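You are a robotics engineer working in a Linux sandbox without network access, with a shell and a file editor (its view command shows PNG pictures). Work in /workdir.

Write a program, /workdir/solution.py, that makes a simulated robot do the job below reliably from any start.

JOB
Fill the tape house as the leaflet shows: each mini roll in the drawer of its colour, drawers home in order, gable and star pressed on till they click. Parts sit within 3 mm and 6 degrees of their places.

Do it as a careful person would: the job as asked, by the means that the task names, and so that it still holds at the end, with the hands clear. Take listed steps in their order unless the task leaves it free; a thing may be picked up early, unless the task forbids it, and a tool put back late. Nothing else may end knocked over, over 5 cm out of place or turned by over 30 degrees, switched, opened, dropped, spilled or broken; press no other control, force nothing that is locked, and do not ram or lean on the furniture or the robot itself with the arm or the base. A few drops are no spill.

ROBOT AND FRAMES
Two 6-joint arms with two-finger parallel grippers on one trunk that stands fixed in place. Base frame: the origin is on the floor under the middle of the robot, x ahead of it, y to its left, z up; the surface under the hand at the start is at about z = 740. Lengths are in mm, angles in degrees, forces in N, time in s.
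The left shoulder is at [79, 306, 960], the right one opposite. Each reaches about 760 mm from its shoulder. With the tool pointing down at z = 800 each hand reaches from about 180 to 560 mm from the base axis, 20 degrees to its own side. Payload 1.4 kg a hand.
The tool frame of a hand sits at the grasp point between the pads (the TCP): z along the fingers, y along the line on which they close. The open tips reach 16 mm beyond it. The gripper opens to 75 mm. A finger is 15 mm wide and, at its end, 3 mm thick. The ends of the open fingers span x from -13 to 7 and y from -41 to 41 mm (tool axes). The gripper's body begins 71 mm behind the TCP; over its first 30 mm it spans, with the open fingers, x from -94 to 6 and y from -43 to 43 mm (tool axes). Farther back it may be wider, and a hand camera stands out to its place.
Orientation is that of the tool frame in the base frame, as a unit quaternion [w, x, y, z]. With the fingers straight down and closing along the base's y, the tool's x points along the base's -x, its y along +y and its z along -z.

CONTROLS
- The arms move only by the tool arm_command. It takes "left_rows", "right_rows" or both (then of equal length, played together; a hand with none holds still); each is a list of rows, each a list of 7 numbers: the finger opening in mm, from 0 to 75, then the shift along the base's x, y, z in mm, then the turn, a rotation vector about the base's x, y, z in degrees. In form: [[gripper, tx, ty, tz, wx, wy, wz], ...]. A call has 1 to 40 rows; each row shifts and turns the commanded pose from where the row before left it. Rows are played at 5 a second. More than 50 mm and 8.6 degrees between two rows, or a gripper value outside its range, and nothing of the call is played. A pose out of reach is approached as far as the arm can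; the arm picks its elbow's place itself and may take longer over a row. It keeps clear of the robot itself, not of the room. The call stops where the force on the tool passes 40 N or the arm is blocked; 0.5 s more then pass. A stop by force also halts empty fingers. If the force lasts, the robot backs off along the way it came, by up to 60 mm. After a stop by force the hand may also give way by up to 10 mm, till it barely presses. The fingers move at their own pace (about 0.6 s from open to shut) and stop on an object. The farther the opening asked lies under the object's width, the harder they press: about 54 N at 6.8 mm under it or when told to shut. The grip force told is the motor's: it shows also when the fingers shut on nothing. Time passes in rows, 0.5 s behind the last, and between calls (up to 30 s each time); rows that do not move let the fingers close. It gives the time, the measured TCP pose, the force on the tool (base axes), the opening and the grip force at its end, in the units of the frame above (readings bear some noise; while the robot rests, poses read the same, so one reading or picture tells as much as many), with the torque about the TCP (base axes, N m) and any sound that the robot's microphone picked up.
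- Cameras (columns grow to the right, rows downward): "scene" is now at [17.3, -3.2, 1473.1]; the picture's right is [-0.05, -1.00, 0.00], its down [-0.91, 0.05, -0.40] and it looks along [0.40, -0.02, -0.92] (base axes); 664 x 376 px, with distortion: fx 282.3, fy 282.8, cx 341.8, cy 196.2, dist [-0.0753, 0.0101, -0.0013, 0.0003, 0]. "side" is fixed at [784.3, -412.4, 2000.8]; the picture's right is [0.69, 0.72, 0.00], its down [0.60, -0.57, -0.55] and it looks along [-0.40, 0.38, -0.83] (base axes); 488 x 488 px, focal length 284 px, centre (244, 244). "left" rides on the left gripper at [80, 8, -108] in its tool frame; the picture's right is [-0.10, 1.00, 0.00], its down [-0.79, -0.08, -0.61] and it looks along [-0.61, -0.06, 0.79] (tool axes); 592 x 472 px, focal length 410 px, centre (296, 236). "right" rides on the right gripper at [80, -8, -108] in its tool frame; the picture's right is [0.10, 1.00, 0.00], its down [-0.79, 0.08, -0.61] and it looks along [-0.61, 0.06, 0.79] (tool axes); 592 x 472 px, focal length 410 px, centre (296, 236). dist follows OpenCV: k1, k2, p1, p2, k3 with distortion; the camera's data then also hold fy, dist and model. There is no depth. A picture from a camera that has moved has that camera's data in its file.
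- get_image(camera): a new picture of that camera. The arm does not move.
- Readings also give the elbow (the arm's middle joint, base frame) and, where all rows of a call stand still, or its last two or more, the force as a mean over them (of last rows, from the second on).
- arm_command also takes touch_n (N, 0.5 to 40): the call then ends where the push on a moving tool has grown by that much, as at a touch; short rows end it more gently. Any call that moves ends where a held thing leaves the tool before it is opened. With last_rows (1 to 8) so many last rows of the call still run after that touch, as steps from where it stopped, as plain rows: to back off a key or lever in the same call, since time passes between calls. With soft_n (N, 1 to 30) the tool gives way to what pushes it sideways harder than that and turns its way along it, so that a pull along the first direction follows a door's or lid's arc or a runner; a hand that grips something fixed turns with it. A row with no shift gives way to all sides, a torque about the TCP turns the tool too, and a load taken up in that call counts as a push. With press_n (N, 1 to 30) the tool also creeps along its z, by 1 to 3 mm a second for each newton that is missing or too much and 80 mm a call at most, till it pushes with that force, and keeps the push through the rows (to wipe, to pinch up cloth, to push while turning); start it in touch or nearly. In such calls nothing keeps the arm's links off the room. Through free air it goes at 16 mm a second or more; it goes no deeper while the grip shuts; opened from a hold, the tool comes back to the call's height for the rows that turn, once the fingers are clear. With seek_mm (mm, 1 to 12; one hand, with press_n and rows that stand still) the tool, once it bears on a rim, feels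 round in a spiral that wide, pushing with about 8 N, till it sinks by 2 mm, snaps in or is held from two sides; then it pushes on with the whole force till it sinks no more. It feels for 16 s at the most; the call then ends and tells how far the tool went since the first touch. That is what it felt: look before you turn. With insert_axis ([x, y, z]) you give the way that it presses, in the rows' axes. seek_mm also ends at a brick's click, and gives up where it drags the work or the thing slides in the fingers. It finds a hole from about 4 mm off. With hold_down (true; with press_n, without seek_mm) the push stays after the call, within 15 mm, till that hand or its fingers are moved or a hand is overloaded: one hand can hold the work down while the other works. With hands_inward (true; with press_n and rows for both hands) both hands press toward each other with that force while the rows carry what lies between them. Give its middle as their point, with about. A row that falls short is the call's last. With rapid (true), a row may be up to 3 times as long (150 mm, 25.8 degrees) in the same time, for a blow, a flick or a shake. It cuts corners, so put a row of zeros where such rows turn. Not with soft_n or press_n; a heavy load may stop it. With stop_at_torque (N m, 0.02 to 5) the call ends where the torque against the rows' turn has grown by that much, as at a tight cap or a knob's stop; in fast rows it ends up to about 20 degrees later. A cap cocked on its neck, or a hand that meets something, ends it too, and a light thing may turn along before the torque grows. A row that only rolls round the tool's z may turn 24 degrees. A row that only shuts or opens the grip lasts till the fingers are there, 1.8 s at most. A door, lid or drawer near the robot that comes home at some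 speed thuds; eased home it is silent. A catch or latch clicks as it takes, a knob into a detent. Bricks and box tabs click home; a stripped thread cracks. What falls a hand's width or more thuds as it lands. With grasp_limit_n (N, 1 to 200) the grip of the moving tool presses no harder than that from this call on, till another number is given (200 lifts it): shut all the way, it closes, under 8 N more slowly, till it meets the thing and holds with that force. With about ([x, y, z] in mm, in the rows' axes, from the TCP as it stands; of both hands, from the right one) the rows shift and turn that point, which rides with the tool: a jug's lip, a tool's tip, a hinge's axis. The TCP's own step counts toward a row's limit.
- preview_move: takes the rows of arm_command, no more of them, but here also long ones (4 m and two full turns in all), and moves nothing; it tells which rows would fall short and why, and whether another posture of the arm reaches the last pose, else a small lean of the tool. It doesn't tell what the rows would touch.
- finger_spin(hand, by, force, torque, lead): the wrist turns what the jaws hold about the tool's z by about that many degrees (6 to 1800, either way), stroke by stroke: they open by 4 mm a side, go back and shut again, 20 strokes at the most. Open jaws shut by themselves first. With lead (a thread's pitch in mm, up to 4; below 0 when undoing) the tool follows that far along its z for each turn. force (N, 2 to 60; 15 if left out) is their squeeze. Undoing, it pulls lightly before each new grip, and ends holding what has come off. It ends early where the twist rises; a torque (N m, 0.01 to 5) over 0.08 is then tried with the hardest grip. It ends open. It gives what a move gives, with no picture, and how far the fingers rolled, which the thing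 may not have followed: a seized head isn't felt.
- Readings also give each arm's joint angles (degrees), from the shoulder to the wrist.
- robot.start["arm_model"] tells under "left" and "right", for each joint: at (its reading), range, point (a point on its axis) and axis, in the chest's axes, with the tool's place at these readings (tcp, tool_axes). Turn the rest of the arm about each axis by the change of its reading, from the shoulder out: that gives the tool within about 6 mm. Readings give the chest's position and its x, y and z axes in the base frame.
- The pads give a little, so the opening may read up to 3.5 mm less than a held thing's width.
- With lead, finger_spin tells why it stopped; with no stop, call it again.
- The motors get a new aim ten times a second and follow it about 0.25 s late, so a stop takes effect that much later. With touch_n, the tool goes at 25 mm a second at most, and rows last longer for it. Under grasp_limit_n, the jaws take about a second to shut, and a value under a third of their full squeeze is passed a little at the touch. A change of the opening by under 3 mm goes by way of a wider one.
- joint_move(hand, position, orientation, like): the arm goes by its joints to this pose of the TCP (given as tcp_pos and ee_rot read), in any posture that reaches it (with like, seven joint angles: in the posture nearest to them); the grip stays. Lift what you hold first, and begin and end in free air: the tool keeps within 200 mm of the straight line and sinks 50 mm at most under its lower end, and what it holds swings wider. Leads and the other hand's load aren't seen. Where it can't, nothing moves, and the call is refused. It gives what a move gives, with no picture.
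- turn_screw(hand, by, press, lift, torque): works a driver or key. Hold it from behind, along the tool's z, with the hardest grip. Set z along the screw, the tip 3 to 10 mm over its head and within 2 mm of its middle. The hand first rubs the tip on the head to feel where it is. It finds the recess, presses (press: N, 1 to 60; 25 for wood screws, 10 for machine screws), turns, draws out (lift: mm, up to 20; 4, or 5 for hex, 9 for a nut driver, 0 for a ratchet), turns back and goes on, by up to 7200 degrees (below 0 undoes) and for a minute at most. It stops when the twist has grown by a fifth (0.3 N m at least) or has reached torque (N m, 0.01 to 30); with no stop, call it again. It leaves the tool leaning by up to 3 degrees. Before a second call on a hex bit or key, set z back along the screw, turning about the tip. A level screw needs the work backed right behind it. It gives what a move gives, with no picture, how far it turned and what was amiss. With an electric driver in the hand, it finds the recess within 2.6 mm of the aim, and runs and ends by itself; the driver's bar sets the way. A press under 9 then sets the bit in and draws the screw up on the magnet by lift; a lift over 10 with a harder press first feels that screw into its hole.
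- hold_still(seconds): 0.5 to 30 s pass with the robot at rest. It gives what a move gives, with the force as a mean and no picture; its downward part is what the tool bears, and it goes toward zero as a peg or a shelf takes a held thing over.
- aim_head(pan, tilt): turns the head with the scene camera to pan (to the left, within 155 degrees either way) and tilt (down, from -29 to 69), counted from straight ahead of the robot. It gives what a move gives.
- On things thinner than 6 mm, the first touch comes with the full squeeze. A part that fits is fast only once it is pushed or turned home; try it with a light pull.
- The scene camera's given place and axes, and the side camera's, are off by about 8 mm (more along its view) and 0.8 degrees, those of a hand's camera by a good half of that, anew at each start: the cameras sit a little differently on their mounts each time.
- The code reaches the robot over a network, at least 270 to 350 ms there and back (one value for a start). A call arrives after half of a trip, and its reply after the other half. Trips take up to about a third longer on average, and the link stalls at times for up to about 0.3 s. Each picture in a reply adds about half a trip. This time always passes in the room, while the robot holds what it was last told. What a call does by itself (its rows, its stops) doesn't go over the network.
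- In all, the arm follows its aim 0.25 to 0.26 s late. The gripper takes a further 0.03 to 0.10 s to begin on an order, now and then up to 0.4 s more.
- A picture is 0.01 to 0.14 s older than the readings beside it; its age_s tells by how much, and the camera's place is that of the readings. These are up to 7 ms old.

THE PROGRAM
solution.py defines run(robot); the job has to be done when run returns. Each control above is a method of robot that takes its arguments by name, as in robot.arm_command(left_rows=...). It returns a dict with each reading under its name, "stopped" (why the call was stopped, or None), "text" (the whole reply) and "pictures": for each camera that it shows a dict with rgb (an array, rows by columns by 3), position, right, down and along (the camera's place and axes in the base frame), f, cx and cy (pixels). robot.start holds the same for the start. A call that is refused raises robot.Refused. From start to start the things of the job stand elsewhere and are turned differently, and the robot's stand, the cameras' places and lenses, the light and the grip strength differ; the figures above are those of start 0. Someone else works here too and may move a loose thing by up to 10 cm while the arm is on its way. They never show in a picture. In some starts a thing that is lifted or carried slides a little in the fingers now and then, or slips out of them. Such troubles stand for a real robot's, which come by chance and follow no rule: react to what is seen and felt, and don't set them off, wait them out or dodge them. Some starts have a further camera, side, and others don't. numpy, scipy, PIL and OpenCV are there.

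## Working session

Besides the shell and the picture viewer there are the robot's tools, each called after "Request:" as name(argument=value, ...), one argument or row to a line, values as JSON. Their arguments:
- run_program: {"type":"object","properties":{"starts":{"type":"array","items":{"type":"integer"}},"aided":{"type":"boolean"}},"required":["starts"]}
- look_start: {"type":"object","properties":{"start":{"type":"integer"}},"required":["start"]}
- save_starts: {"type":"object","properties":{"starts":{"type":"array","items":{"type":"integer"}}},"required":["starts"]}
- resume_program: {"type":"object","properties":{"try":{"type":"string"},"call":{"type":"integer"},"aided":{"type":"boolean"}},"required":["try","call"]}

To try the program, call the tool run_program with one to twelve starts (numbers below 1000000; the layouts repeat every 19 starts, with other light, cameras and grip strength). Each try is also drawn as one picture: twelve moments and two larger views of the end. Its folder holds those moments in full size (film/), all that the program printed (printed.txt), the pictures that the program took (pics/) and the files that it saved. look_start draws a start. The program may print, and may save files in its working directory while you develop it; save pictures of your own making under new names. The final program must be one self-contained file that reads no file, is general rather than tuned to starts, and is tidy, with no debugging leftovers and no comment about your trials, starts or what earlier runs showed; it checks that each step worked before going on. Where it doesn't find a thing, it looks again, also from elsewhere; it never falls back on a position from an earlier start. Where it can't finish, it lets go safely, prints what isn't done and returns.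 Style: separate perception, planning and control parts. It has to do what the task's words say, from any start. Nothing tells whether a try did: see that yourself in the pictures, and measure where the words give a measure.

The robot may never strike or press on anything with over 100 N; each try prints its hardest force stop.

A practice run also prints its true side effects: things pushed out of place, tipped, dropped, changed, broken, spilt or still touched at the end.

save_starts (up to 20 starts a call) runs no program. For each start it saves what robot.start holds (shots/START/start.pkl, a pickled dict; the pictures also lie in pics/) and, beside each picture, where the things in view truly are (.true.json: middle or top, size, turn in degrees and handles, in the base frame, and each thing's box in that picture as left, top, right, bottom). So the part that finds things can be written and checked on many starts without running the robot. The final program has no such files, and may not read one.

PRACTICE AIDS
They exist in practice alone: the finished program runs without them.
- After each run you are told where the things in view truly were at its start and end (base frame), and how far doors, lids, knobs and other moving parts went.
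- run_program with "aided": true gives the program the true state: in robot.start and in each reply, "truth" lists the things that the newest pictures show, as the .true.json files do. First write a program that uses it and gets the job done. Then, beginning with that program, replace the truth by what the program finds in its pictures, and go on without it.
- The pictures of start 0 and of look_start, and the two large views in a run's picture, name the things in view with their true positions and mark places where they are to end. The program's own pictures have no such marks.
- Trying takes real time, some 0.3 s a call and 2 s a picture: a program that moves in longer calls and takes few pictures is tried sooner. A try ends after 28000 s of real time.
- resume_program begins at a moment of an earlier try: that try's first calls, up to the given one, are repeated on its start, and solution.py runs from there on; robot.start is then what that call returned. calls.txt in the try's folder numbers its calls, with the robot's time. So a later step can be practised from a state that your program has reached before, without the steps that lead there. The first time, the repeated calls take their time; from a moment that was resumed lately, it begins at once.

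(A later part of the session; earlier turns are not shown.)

```bash
cd /workdir/dev; sed -n 128,156p ../runs/030_start139/notes.txt | cut -c1-170; echo; sed -n 352,384p ../runs/030_start139/notes.txt | cut -c1-170; echo;  sed -n 500,545p ../runs/030_start139/notes.txt | grep -v "str err"| cut -c1-150
```

```text
[142 246]    see white roll 0.63/1.00 m0
[142 246] carry_out red drawer Move(right c49 w48 tilt30 tw0@0 -> [364.  32.] yaw1 [])
[142 246] pick right red drawer Grasp(w48 tilt30)
[144 251]    see red drawer 0.63/1.00 m0
[145 254]    str err [ 0.5 -1.8 -1.3 -0.3  0.1 -0.4] w68.2 
[146 254]    see red drawer 0.61/1.00 m0
[147 256]    nudge [ 0.  -2.  -1.3] -> [-0.9  0.  -1.8] J [1, 2, 3, 4, 5, 6]
[148 256]    see red drawer 0.63/1.00 m0
[148 256] clasp right red drawer Grasp(w48 tilt30)
[150 260]    str err [-0.7 -0.1 -1.1 -0.2  0.5 -0. ] w48.0 
[151 260]    see red drawer 0.50/0.95 m0 [-0.5 -0.1  0.2  0.1  0.   0.1]
[151 260] set_down right
[154 268]    str err [-0.3 -1.   0.6 -0.3  0.1  0.2] w48.0 
[154 268] release right
[156 271]    str err [ 1.2  0.4  0.9  0.1 -0.3  0. ] w67.9 
[157 271]    see red drawer 0.66/1.00 m0
[157 271] pick left red roll Grasp(w35 tilt0)
[161 279] !! the red roll does not show where it should
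[161 279]    see red roll None m7
[161 279] find red roll
[163 283] stow red
[163 283] pick left red roll Grasp(w35 tilt0)
[165 287]    see red roll 0.64/1.00 m0
[166 289]    str err [-0.7 -0.3 -0.5 -0.2  0.4 -0. ] w54.8 
[167 289]    see red roll 0.64/1.00 m0
[167 289] clasp left red roll Grasp(w35 tilt0)
[169 293]    str err [-0.7 -0.4 -1.2 -0.   0.1  0.1] w34.0 
[170 293]    see red roll 0.64/0.95 m0 [ 1.5 -0.   3.   0.   0.2 -0. ]
[170 293] drop_in left red drawer

[347 597]    str err [ 0.  -1.  -0.7 -0.   0.1 -0.1] w70.0 
[348 597]    see house 0.73/0.75 m0 green drawer 0.41/0.34 m0 [ 0.6 -0.2  0.1  0.   0.1  0.3]
[348 597] stow yellow
[348 597] pick left yellow roll Grasp(w35 tilt30)
[350 602]    see yellow roll 0.70/1.00 m0
[351 605]    str err [ 1.6  0.5  1.6 -0.1 -0.  -0.2] w55.0 
[352 605]    see yellow roll 0.69/1.00 m0
[353 607]    nudge [ 0.7 -1.7  1.7] -> [-3.9  0.9 -3.6] J [1, 2, 3, 4, 5, 6]
[354 607]    see yellow roll 0.70/1.00 m0
[354 607] clasp left yellow roll Grasp(w35 tilt30)
[356 611]    str err [-0.1  0.4 -0.8  0.   0.1  0. ] w33.1 
[357 611]    see yellow roll 0.66/0.90 m0 [ 0.2  0.   1.6  0.4  0.3 -0. ]
[357 611] drop_in left yellow drawer
[359 616]    see yellow drawer 0.59/0.89 m0 yellow roll 0.65/0.90 m0 [ 0.2  0.   1.6  0.6  0.4 -0. ]
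[360 618]    str err [-0.9  0.   0.6 -0.2  0.1 -0.1] w33.1 
[361 618]    see yellow drawer 0.57/0.76 m0 yellow roll 0.67/0.90 m0 [0.2 0.  1.6 0.6 0.5 0. ]
[362 620]    nudge [-0.9 -0.   1. ] -> [ 0.5 -0.7 -0.3] J [1, 2, 3, 4, 5, 6]
[363 620]    see yellow drawer 0.56/0.75 m0 yellow roll 0.70/0.89 m0 [0.2 0.1 1.6 0.7 0.5 0. ]
[363 620] release left
[365 623]    str err [-0.3 -0.4  0.9  0.1  0.  -0.1] w50.2 
[367 623] !! the yellow roll does not show where it should
[367 623]    see yellow drawer 0.56/1.00 m0 yellow roll None m12 [0. 0. 0. 0. 0. 0.]
[367 623]    off_aim [0. 0.]
[367 623] centre left yellow roll
[369 627]    see yellow drawer 0.55/1.00 m0
[370 629]    str err [ 1.1  0.2  0.7  0.1 -0.1 -0. ] w0.0 
[371 629]    see yellow drawer 0.62/0.93 m0
[372 631]    nudge [ 6.5 -0.9  0.4] -> [-0.2 -0.2 -0.4] J [1, 2, 3, 4, 5, 6]
[373 633]    str err [ 0.7  0.4  1.8 -0.1 -0.1 -0. ] w0.0 
[374 633]    see yellow drawer 0.63/1.00 m0 yellow roll 0.67/0.75 m0 [-0.2 -2.4  0.   0.  -0.   0. ]
[374 633]    off_aim [-0.2 -2.4]
[374 633] centre left yellow roll
[376 635]    see yellow drawer 0.64/0.89 m0

[478 823]    see house 0.58/0.40 m0 blue drawer 0.60/0.94 m0 [ 0.1  0.2  1.1  1.2 -4.9 -0.7]
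[480 831]    see house 0.64/0.49 m0 blue drawer 0.57/0.94 m0 [ 0.2  0.2  1.1  1.2 -4.9 -0.6]
[481 833]    nudge [-1.1 -1.7 -1.3] -> [-0.8 -0.4 -0.6] J [1, 2, 3, 4, 5, 6]
[482 833]    see house 0.63/0.48 m0 blue drawer 0.54/0.94 m0 [ 0.2  0.2  1.2  1.1 -4.9 -0.5]
[484 836]    see house 0.62/0.46 m0 blue drawer 0.58/0.94 m0 [ 0.1  0.2  1.2  1.1 -4.9 -0.5]
[484 836]    feel (5.0, 1.0, 4.5, 4.0) -> 4.5 [3.5 4. ]
[486 838]    see house 0.60/0.46 m0 blue drawer 0.57/0.94 m0 [ 0.1  0.2  1.2  1.1 -4.9 -0.5]
[486 838]    feel (5.0, 1.0, -2.0, -1.0) -> 5.0 [ 0.7 -0.1]
[488 846]    see house 0.63/0.43 m0 blue drawer 0.55/0.70 m0 [ 0.1  0.2  1.2  1.1 -4.9 -0.5]
[488 846]    feel (16.0, 0.35, -1.0, -0.5) -> 14.6 [0.5 0.1]
[490 851]    see house 0.60/0.35 m0 blue drawer 0.63/0.61 m0 [-1.2  0.2  1.4  0.8 -4.3 -0.6]
[490 851]    feel (25.0, 0.0, 0.75, 0.5) -> 16.3 [0.8 0.8]
[492 854]    see house 0.59/0.40 m0 blue drawer 0.54/0.90 m0 [-0.9  0.2  1.4  0.9 -4.7 -0.6]
[494 863]    see house 0.65/0.48 m0 blue drawer 0.52/0.90 m0 [-0.7  0.3  1.4  0.9 -4.8 -0.5]
[495 866]    nudge [ 2.1 -1.6 -0.5] -> [-1.8  0.5 -1.4] J [1, 2, 3, 4, 5, 6]
[496 866]    see house 0.65/0.47 m0 blue drawer 0.54/0.90 m0 [-0.6  0.3  1.4  0.9 -4.8 -0.5]
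[497 868]    nudge [-1.5  0.6 -1.3] -> [-0.9  0.1 -0.5] J [1, 2, 3, 4, 5, 6]
[498 868]    see house 0.65/0.48 m0 blue drawer 0.53/0.90 m0 [-0.6  0.3  1.4  0.8 -4.9 -0.5]
[500 871]    see house 0.57/0.46 m0 blue drawer 0.57/0.90 m0 [-0.6  0.3  1.4  0.8 -4.9 -0.6]
[500 871]    feel (5.0, 1.0, 4.5, 4.0) -> 6.3 [5.7 4.2]
[502 873]    see house 0.61/0.46 m0 blue drawer 0.58/0.90 m0 [-0.5  0.3  1.4  0.8 -4.9 -0.6]
[502 873]    feel (5.0, 1.0, -2.0, -1.0) -> 4.5 [0.6 0.9]
[504 881]    see house 0.60/0.44 m0 blue drawer 0.54/0.69 m0 [-0.5  0.3  1.4  0.8 -4.9 -0.6]
[504 881]    feel (16.0, 0.35, -1.0, -0.5) -> 15.4 [0.6 0.2]
[506 886]    see house 0.60/0.36 m0 blue drawer 0.58/0.63 m0 [-0.6  0.3  1.4  0.8 -4.9 -0.6]
[506 886]    feel (25.0, 0.0, 0.75, 0.5) -> 16.5 [0.9 0.7]
[508 889]    see house 0.57/0.40 m0 blue drawer 0.54/0.90 m0 [-0.5  0.3  1.4  0.8 -4.9 -0.6]
[508 889] !! the blue drawer catches on the house
[510 893] set_down left
[513 898] release left
[516 901]    see blue drawer 0.61/0.93 m0
```

```bash
cd /workdir/dev; python3 - <<'E'
from replay import *
E=entries('../runs/030_start109')
for n in range(414,429):
    r=E[n][2];T=r.get('truth')
    print(n,E[n][0][:5],r.get('left_tcp_pos',''),r.get('left_gripper_width',''),r.get('left_grip_force',''),[(t['name'][:8],t['centre'],t['yaw'],t['tilt']) for t in (T or []) if t['name'] in('little drawer','plywood house') and t['centre'][2]<790 and abs(t['centre'][0]-450)<70 and abs(t['centre'][1]-60)<70] if T else '')
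E
SC=1.0 python3 sh1.py ../runs/030_start109 417 419 421 425
```

```text
414 arm_c [413.4, 104.4, 772.3] 47.6 23.5 [('plywood ', [505.0, 16.0, 787.0], -91.0, 0), ('little d', [432.0, 102.0, 770.0], -100.0, 15)]
415 get_i    [('plywood ', [505.0, 16.0, 787.0], -91.0, 0), ('little d', [432.0, 102.0, 770.0], -100.0, 15)]
416 arm_c [427.9, 98.7, 780.1] 47.6 23.4 [('plywood ', [507.0, 15.0, 787.0], -92.0, 0), ('little d', [446.0, 98.0, 775.0], -94.0, 6)]
417 get_i    [('plywood ', [507.0, 15.0, 787.0], -92.0, 0), ('little d', [446.0, 98.0, 775.0], -94.0, 6)]
418 arm_c [443.1, 96.6, 783.6] 47.6 23.7 [('plywood ', [507.0, 15.0, 787.0], -92.0, 0), ('little d', [460.0, 97.0, 777.0], -92.0, 1)]
419 get_i    [('plywood ', [507.0, 15.0, 787.0], -92.0, 0), ('little d', [460.0, 97.0, 777.0], -92.0, 1)]
420 arm_c [414.7, 94.4, 783.9] 47.6 23.0 [('plywood ', [507.0, 15.0, 787.0], -92.0, 0), ('little d', [433.0, 97.0, 777.0], -92.0, 1)]
421 get_i    [('plywood ', [507.0, 15.0, 787.0], -92.0, 0), ('little d', [433.0, 97.0, 777.0], -92.0, 1)]
422 get_i    [('plywood ', [507.0, 15.0, 787.0], -92.0, 0), ('little d', [433.0, 97.0, 777.0], -92.0, 1)]
423 arm_c [411.2, 93.8, 784.7] 47.6 23.3 [('plywood ', [507.0, 15.0, 787.0], -92.0, 0), ('little d', [430.0, 97.0, 778.0], -92.0, 1)]
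424 arm_c [411.1, 93.8, 784.6] 47.6 22.9 [('plywood ', [507.0, 15.0, 787.0], -92.0, 0), ('little d', [430.0, 96.0, 778.0], -92.0, 1)]
425 arm_c [356.6, 97.0, 802.1] 47.6 22.8 [('plywood ', [507.0, 15.0, 787.0], -92.0, 0)]
426 get_i    [('plywood ', [507.0, 15.0, 787.0], -92.0, 0)]
427 arm_c [354.2, 102.8, 759.4] 47.6 23.3 [('plywood ', [507.0, 15.0, 787.0], -92.0, 0)]
428 arm_c [355.6, 102.0, 760.0] 68.6 0.1 [('plywood ', [507.0, 15.0, 787.0], -92.0, 0)]
417 [('roll', 'yellow', None, 0), ('drawer', 'red', np.float64(0.55), 0), ('drawer', 'yellow', None, 0), ('drawer', 'white', None, 0), ('house', None, np.float64(0.48), 0), ('roll', 'red', None, np.int64(1)), ('roll', 'green', None, np.int64(1)), ("gable's rest", None, None, 0), ('gable', None, None, 0), ('leaflet', None, None, 0), ('drawer', 'green', np.float64(0.55), 0), ('roll', 'pink', None, 0), ('drawer', 'blue', np.float64(0.45), 0), ('roll', 'blue', None, 0), ('roll', 'white', None, 0)]
419 [('drawer', 'red', np.float64(0.56), 0), ('drawer', 'yellow', None, 0), ('drawer', 'white', None, 0), ('house', None, np.float64(0.49), 0), ('roll', 'red', None, np.int64(1)), ('roll', 'green', None, np.int64(1)), ("gable's rest", None, None, 0), ('gable', None, None, 0), ('leaflet', None, None, 0), ('drawer', 'green', np.float64(0.69), 0), ('roll', 'pink', None, 0), ('drawer', 'blue', np.float64(0.47), 0), ('roll', 'blue', None, 0), ('roll', 'white', None, 0)]
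421 [('roll', 'yellow', None, 0), ('drawer', 'red', np.float64(0.72), 0), ('drawer', 'yellow', None, 0), ('drawer', 'white', None, 0), ('house', None, np.float64(0.38), 0), ('roll', 'red', None, np.int64(1)), ('roll', 'green', None, np.int64(1)), ("gable's rest", None, None, 0), ('gable', None, None, 0), ('leaflet', None, None, 0), ('drawer', 'green', np.float64(0.55), 0), ('roll', 'pink', None, 0), ('drawer', 'blue', None, np.int64(1)), ('roll', 'blue', None, np.int64(1)), ('roll', 'white', None, 0)]
```

View /workdir/v/a.png

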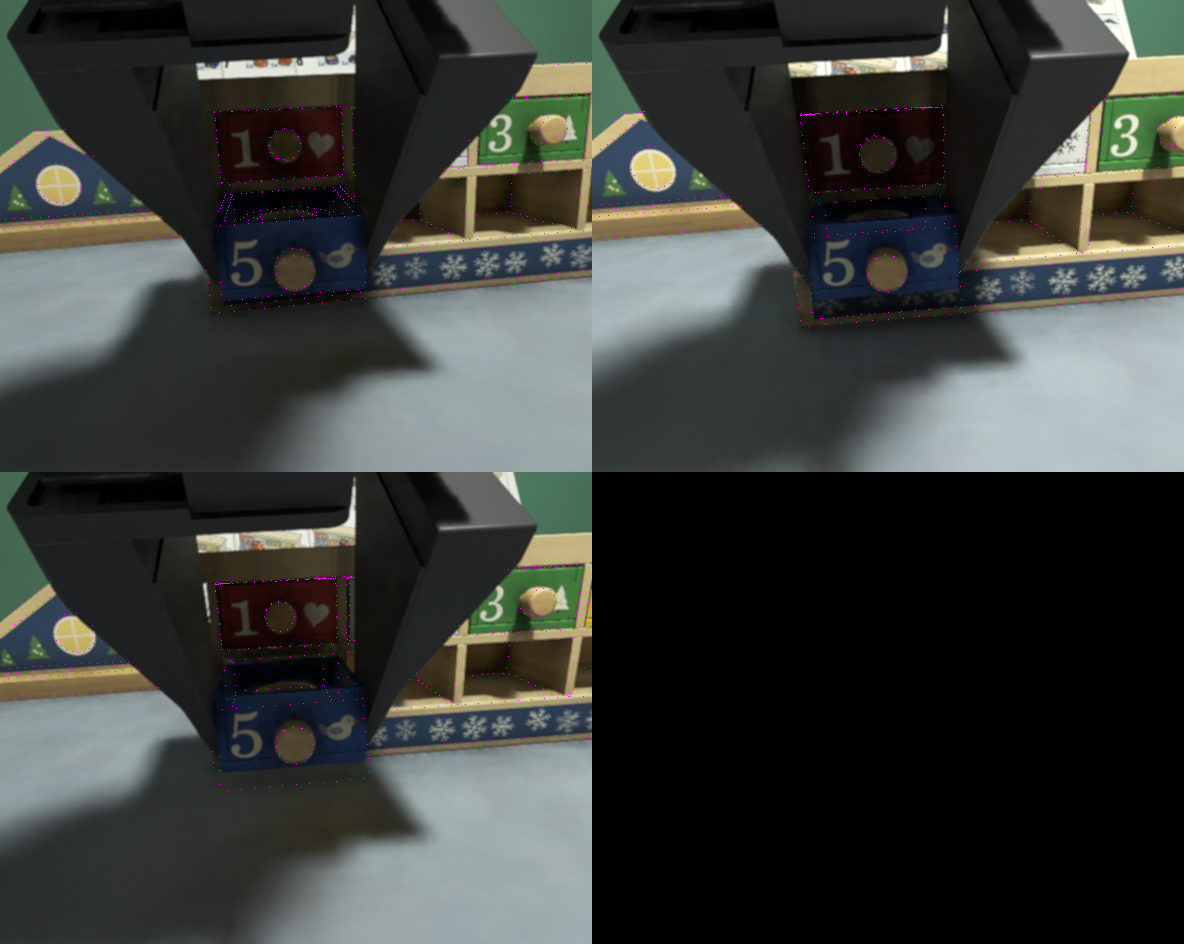

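```bash
cd /workdir/dev; ./e <<'E'
cut('50','''        now, *heights = (carry(''','''    def accept(''','''        solid = view.world.of(HOUSE) * (thing.shape is DRAWER)

        def believable(one):
            now, then = (carry(view.arm.camera @ fit.pose, thing.shape.solids.centre)[2] for fit in (sighting, one))
            return (then < now - 4.0 and one.evidence > 0.6 * sighting.evidence
                    and one.balance > max(0.25, sighting.balance)
                    and not any(overlapping(thing.shape, view.arm.camera @ one.pose, other) for other in solid))

        best = max(filter(believable, tries), key=lambda one: one.support + one.balance, default=sighting)
        if best.support < max(sighting.support + 0.12, LEAST_SUPPORT[thing.shape] + 0.02):
            return sighting
        thing.put(thing.bearer, inverse(hand) @ best.pose, thing.play, thing.play)
        return best

''')
E
cat r9.py; grep -n "stow orange" ../runs/028_start112/notes.txt; awk '/stow orange/,/stow purple/' ../runs/028_start112/notes.txt | grep -v "str err\|see " | cut -c1-120
```

```text
# r9.py NNN: per run, mean true offsets of drawers and rolls after they were pushed home (aided runs)
from r1 import *
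import glob
for run in sorted(glob.glob('../runs/%s_start*'%sys.argv[1])):
    S=series(run);D=[];R=[]
    for i in range(8):
        rows=[x[3] for x in S if ('l',i) in x[3] and x[3]['l',i][0]>-5]
        D.append('%.0f'%np.mean([r['l',i][0] for r in rows[-8:]]) if rows else '.')
        o=[r['m',i]-r['l',i] for r in rows if ('m',i) in r]
        R.append('%.1f,%.1f'%tuple(np.mean(o,0))+'*'*int(np.linalg.norm(np.mean(o,0))>2.5) if o else '.')
    print(run.split('start')[1],'D',*D,'R',*R)
639:[613 1064] stow orange
[613 1064] stow orange
[613 1064] carry_out orange drawer Move(left c36 w48 tilt15 tw0@0 -> [347.  28.] yaw-3 [])
[613 1064] pick left orange drawer Grasp(w48 tilt15)
[617 1072] clasp left orange drawer Grasp(w48 tilt15)
[620 1076] set_down left
[623 1083] release left
[626 1086] pick left orange roll Grasp(w35 tilt0)
[630 1096] clasp left orange roll Grasp(w35 tilt0)
[633 1100] drop_in left orange drawer
[638 1109]    nudge [-0.7  1.4 -1.3] -> [ 1.5  1.  -0.5] J [1, 2, 3, 4, 5, 6]
[640 1111]    nudge [ 1.7  1.4 -0.5] -> [ 0.2  0.9 -0.1] J [1, 2, 3, 4, 5, 6]
[641 1111] release left
[644 1114]    off_aim [0.4 1.2]
[644 1114] pick left orange drawer Grasp(w48 tilt33)
[649 1124]    nudge [-1.8 -1.1  1.7] -> [-0.1  1.6 -1. ] J [1, 2, 3, 4, 5, 6]
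[650 1124] clasp left orange drawer Grasp(w48 tilt33)
[653 1128] approach
[655 1131] run
[658 1136]    nudge [ 0.   1.1 -1.2] -> [-0.4  0.3 -0.5] J [1, 2, 3, 4, 5, 6]
[661 1139]    feel (5.0, 1.0, 4.5, 4.0) -> 3.9 [4.  2.5]
[663 1142]    feel (5.0, 1.0, -2.0, -1.0) -> 6.0 [-0.2 -0. ]
[665 1150]    feel (16.0, 0.35, -1.0, -0.5) -> 12.9 [0.  0.2]
[667 1156]    feel (25.0, 0.0, 0.75, 0.5) -> 19.6 [0.1 0.7]
[667 1156] release left
[668 1158] push_home left house orange drawer
[675 1175] stow purple
```

```bash
cd /workdir/dev; wc -l src/*; cat mk.sh; cat e20.py
```

```text
    14 src/00_head.py
   226 src/10_geometry.py
   117 src/20_shapes.py
   185 src/30_kinematics.py
   324 src/40_vision.py
   140 src/45_estimate.py
   340 src/50_world.py
   211 src/60_routes.py
   363 src/64_moves.py
   242 src/66_steps.py
   225 src/70_control.py
   411 src/75_skills.py
    83 src/80_survey.py
   274 src/85_job.py
  3155 total
cd /workdir; (for f in dev/src/*.py; do cat $f; echo; echo; done; for f in rec.py "$@"; do cat dev/$f; done) > solution.py; python3 -c "import solution" && rm -rf __pycache__
def main(robot):
    trace(*TRACED)
    Job(robot).run()
TRIES=4
```

```bash
cd /workdir/dev; grep -n "def slipped_sighting" -A75 src/*.py | cut -d- -f3- | head -110
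```

```text
src/50_world.py:194:    def slipped_sighting(view, thing, sighting):
        """Tries whether a held thing has slid down or swung between the pads, and seats it anew if so."""
        swings = shift(z=10.0) @ turn("y", np.outer((1, -1), (12.0, 24.0, 36.0, 48.0, 60.0)).ravel()) @ shift(z=-10.0)
        seats = [*(thing.place @ shift(z=np.array([-8.0, -16.0, -24.0]))), *(swings @ thing.place)]
        spread = view.doubt(thing) + np.diag(thing.apparent(thing.play) ** 2)
        hand, screens = inverse(view.arm.camera) @ thing.bearer.pose, view.screens(but=view.world.family(thing))
        tries = [Sighting(view.picture, thing.shape, hand @ seat, spread, screens) for seat in seats]
        solid = view.world.of(HOUSE) * (thing.shape is DRAWER)

        def believable(one):
            now, then = (carry(view.arm.camera @ fit.pose, thing.shape.solids.centre)[2] for fit in (sighting, one))
            return (then < now - 4.0 and one.evidence > 0.6 * sighting.evidence
                    and one.balance > max(0.25, sighting.balance)
                    and not any(overlapping(thing.shape, view.arm.camera @ one.pose, other) for other in solid))

        best = max(filter(believable, tries), key=lambda one: one.support + one.balance, default=sighting)
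        if best.support < max(sighting.support + 0.12, LEAST_SUPPORT[thing.shape] + 0.02):
            return sighting
        thing.put(thing.bearer, inverse(hand) @ best.pose, thing.play, thing.play)
        return best

    def accept(self, view, thing, sighting):
        self.estimate.absorb(*view.measurement(thing, sighting))
        thing.sighting, thing.seen, thing.missed = sighting, thing.seen + 1, 0
        thing.last_support = sighting.support
        view.found.append(thing)
        if thing.bearer or thing.shape not in SMALL:
            return
        tint = view.tint(sighting)
        if tint is not None and sighting.share > 0.4:
            thing.tints.append(tint)
        if thing.shape is DRAWER:
            thing.side_votes += sighting.knob_votes()
            thing.spin(90 * thing.side_votes.argmax())

    def discover(self, view, shape):
        finder, picture = FINDERS[shape], view.picture
        hidden = picture.silhouettes(view.hands(), 12)
        hidden |= picture.silhouettes([(thing.shape, view.guess(thing)) for thing in view.found], 2)
        back = inverse(view.arm.camera)
        for candidate in back @ np.reshape(finder.candidates(picture, view.arm.camera, hidden), (-1, 4, 4)):
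            place = self.on_table(view.arm.camera, candidate, finder)
            there = view.found + self.of(LEAFLET) * (shape is HOUSE)
            if self.inside_rims(place[:3, 3]) < 0 or any(overlapping(shape, place, other) for other in there):
                continue
            thing = self.create(shape)
            sighting = self.first_sighting(view, thing, place, finder)
            if sighting is None:
                self.remove(thing)
                continue
            self.accept(view, thing, sighting)
            if shape in STANDS:
                thing.shape, part, seat = STANDS[shape]
                view.found.append(self.create(part))
                view.found[-1].put(thing, seat, floating(0.3, 0.3), floating(0.5, 1.0))
            self.identify(view, thing)
            if shape not in SMALL:
                break

    @staticmethod
    def on_table(camera, seen, finder):
        """The pose on the table that shows its outline where a pose in the camera's frame does."""
        place = camera @ seen @ finder.middle
        ray = carry(place, (0, 0, finder.level)) - camera[:3, 3]
        spot = camera[:3, 3] + ray * (TABLE + finder.level - camera[2, 3]) / ray[2]
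        return upright(*spot[:2], TABLE, yaw_of(place)) @ inverse(finder.middle)

    def first_sighting(self, view, thing, place, finder):
        """Fits a newly created thing near a candidate's place; None unless it plainly is there."""
        shape, tries = thing.shape, []
        screens = view.hands() + [(other.shape, view.guess(other)) for other in self.things if other is not thing
                                  and not other.missed and (other in view.found or other.shape is not shape)]
        loose = sliding(150.0, 0.0 if shape is ROLL else 0.5 * finder.yaws[1])
        known = next((other for other in self.things if other.name and self.sought_as(other) is shape), None)
        heading = yaw_of(known.pose) if known else 0.0
        twins = sorted(finder.twins(place), key=lambda twin: abs(wrap(yaw_of(twin) - heading)))
```

```bash
cd /workdir/dev; sh mk.sh e20.py; (timeout 500 python3 d11.py ../runs/028_start130 275 2>&1 | tail -8) & (timeout 500 python3 d11.py ../runs/030_start109 425 2>&1 | tail -5); wait
```

```text
265 # 3 white drawer 0.15 -> 0.57 (last 0.51) 0.18s [ -9.7  -0.5 -14.8  -0.8  29.1   0.5] misfit 27.0
DIVERGED at 266 arm_command get_image
../runs/028_start130 266 tests [3] entry misfit [ 1.2  6.9 27. ]
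DIVERGED at 421 arm_command get_image
../runs/030_start109 421 tests [2] entry misfit [1.8 2.9 3. ]
```

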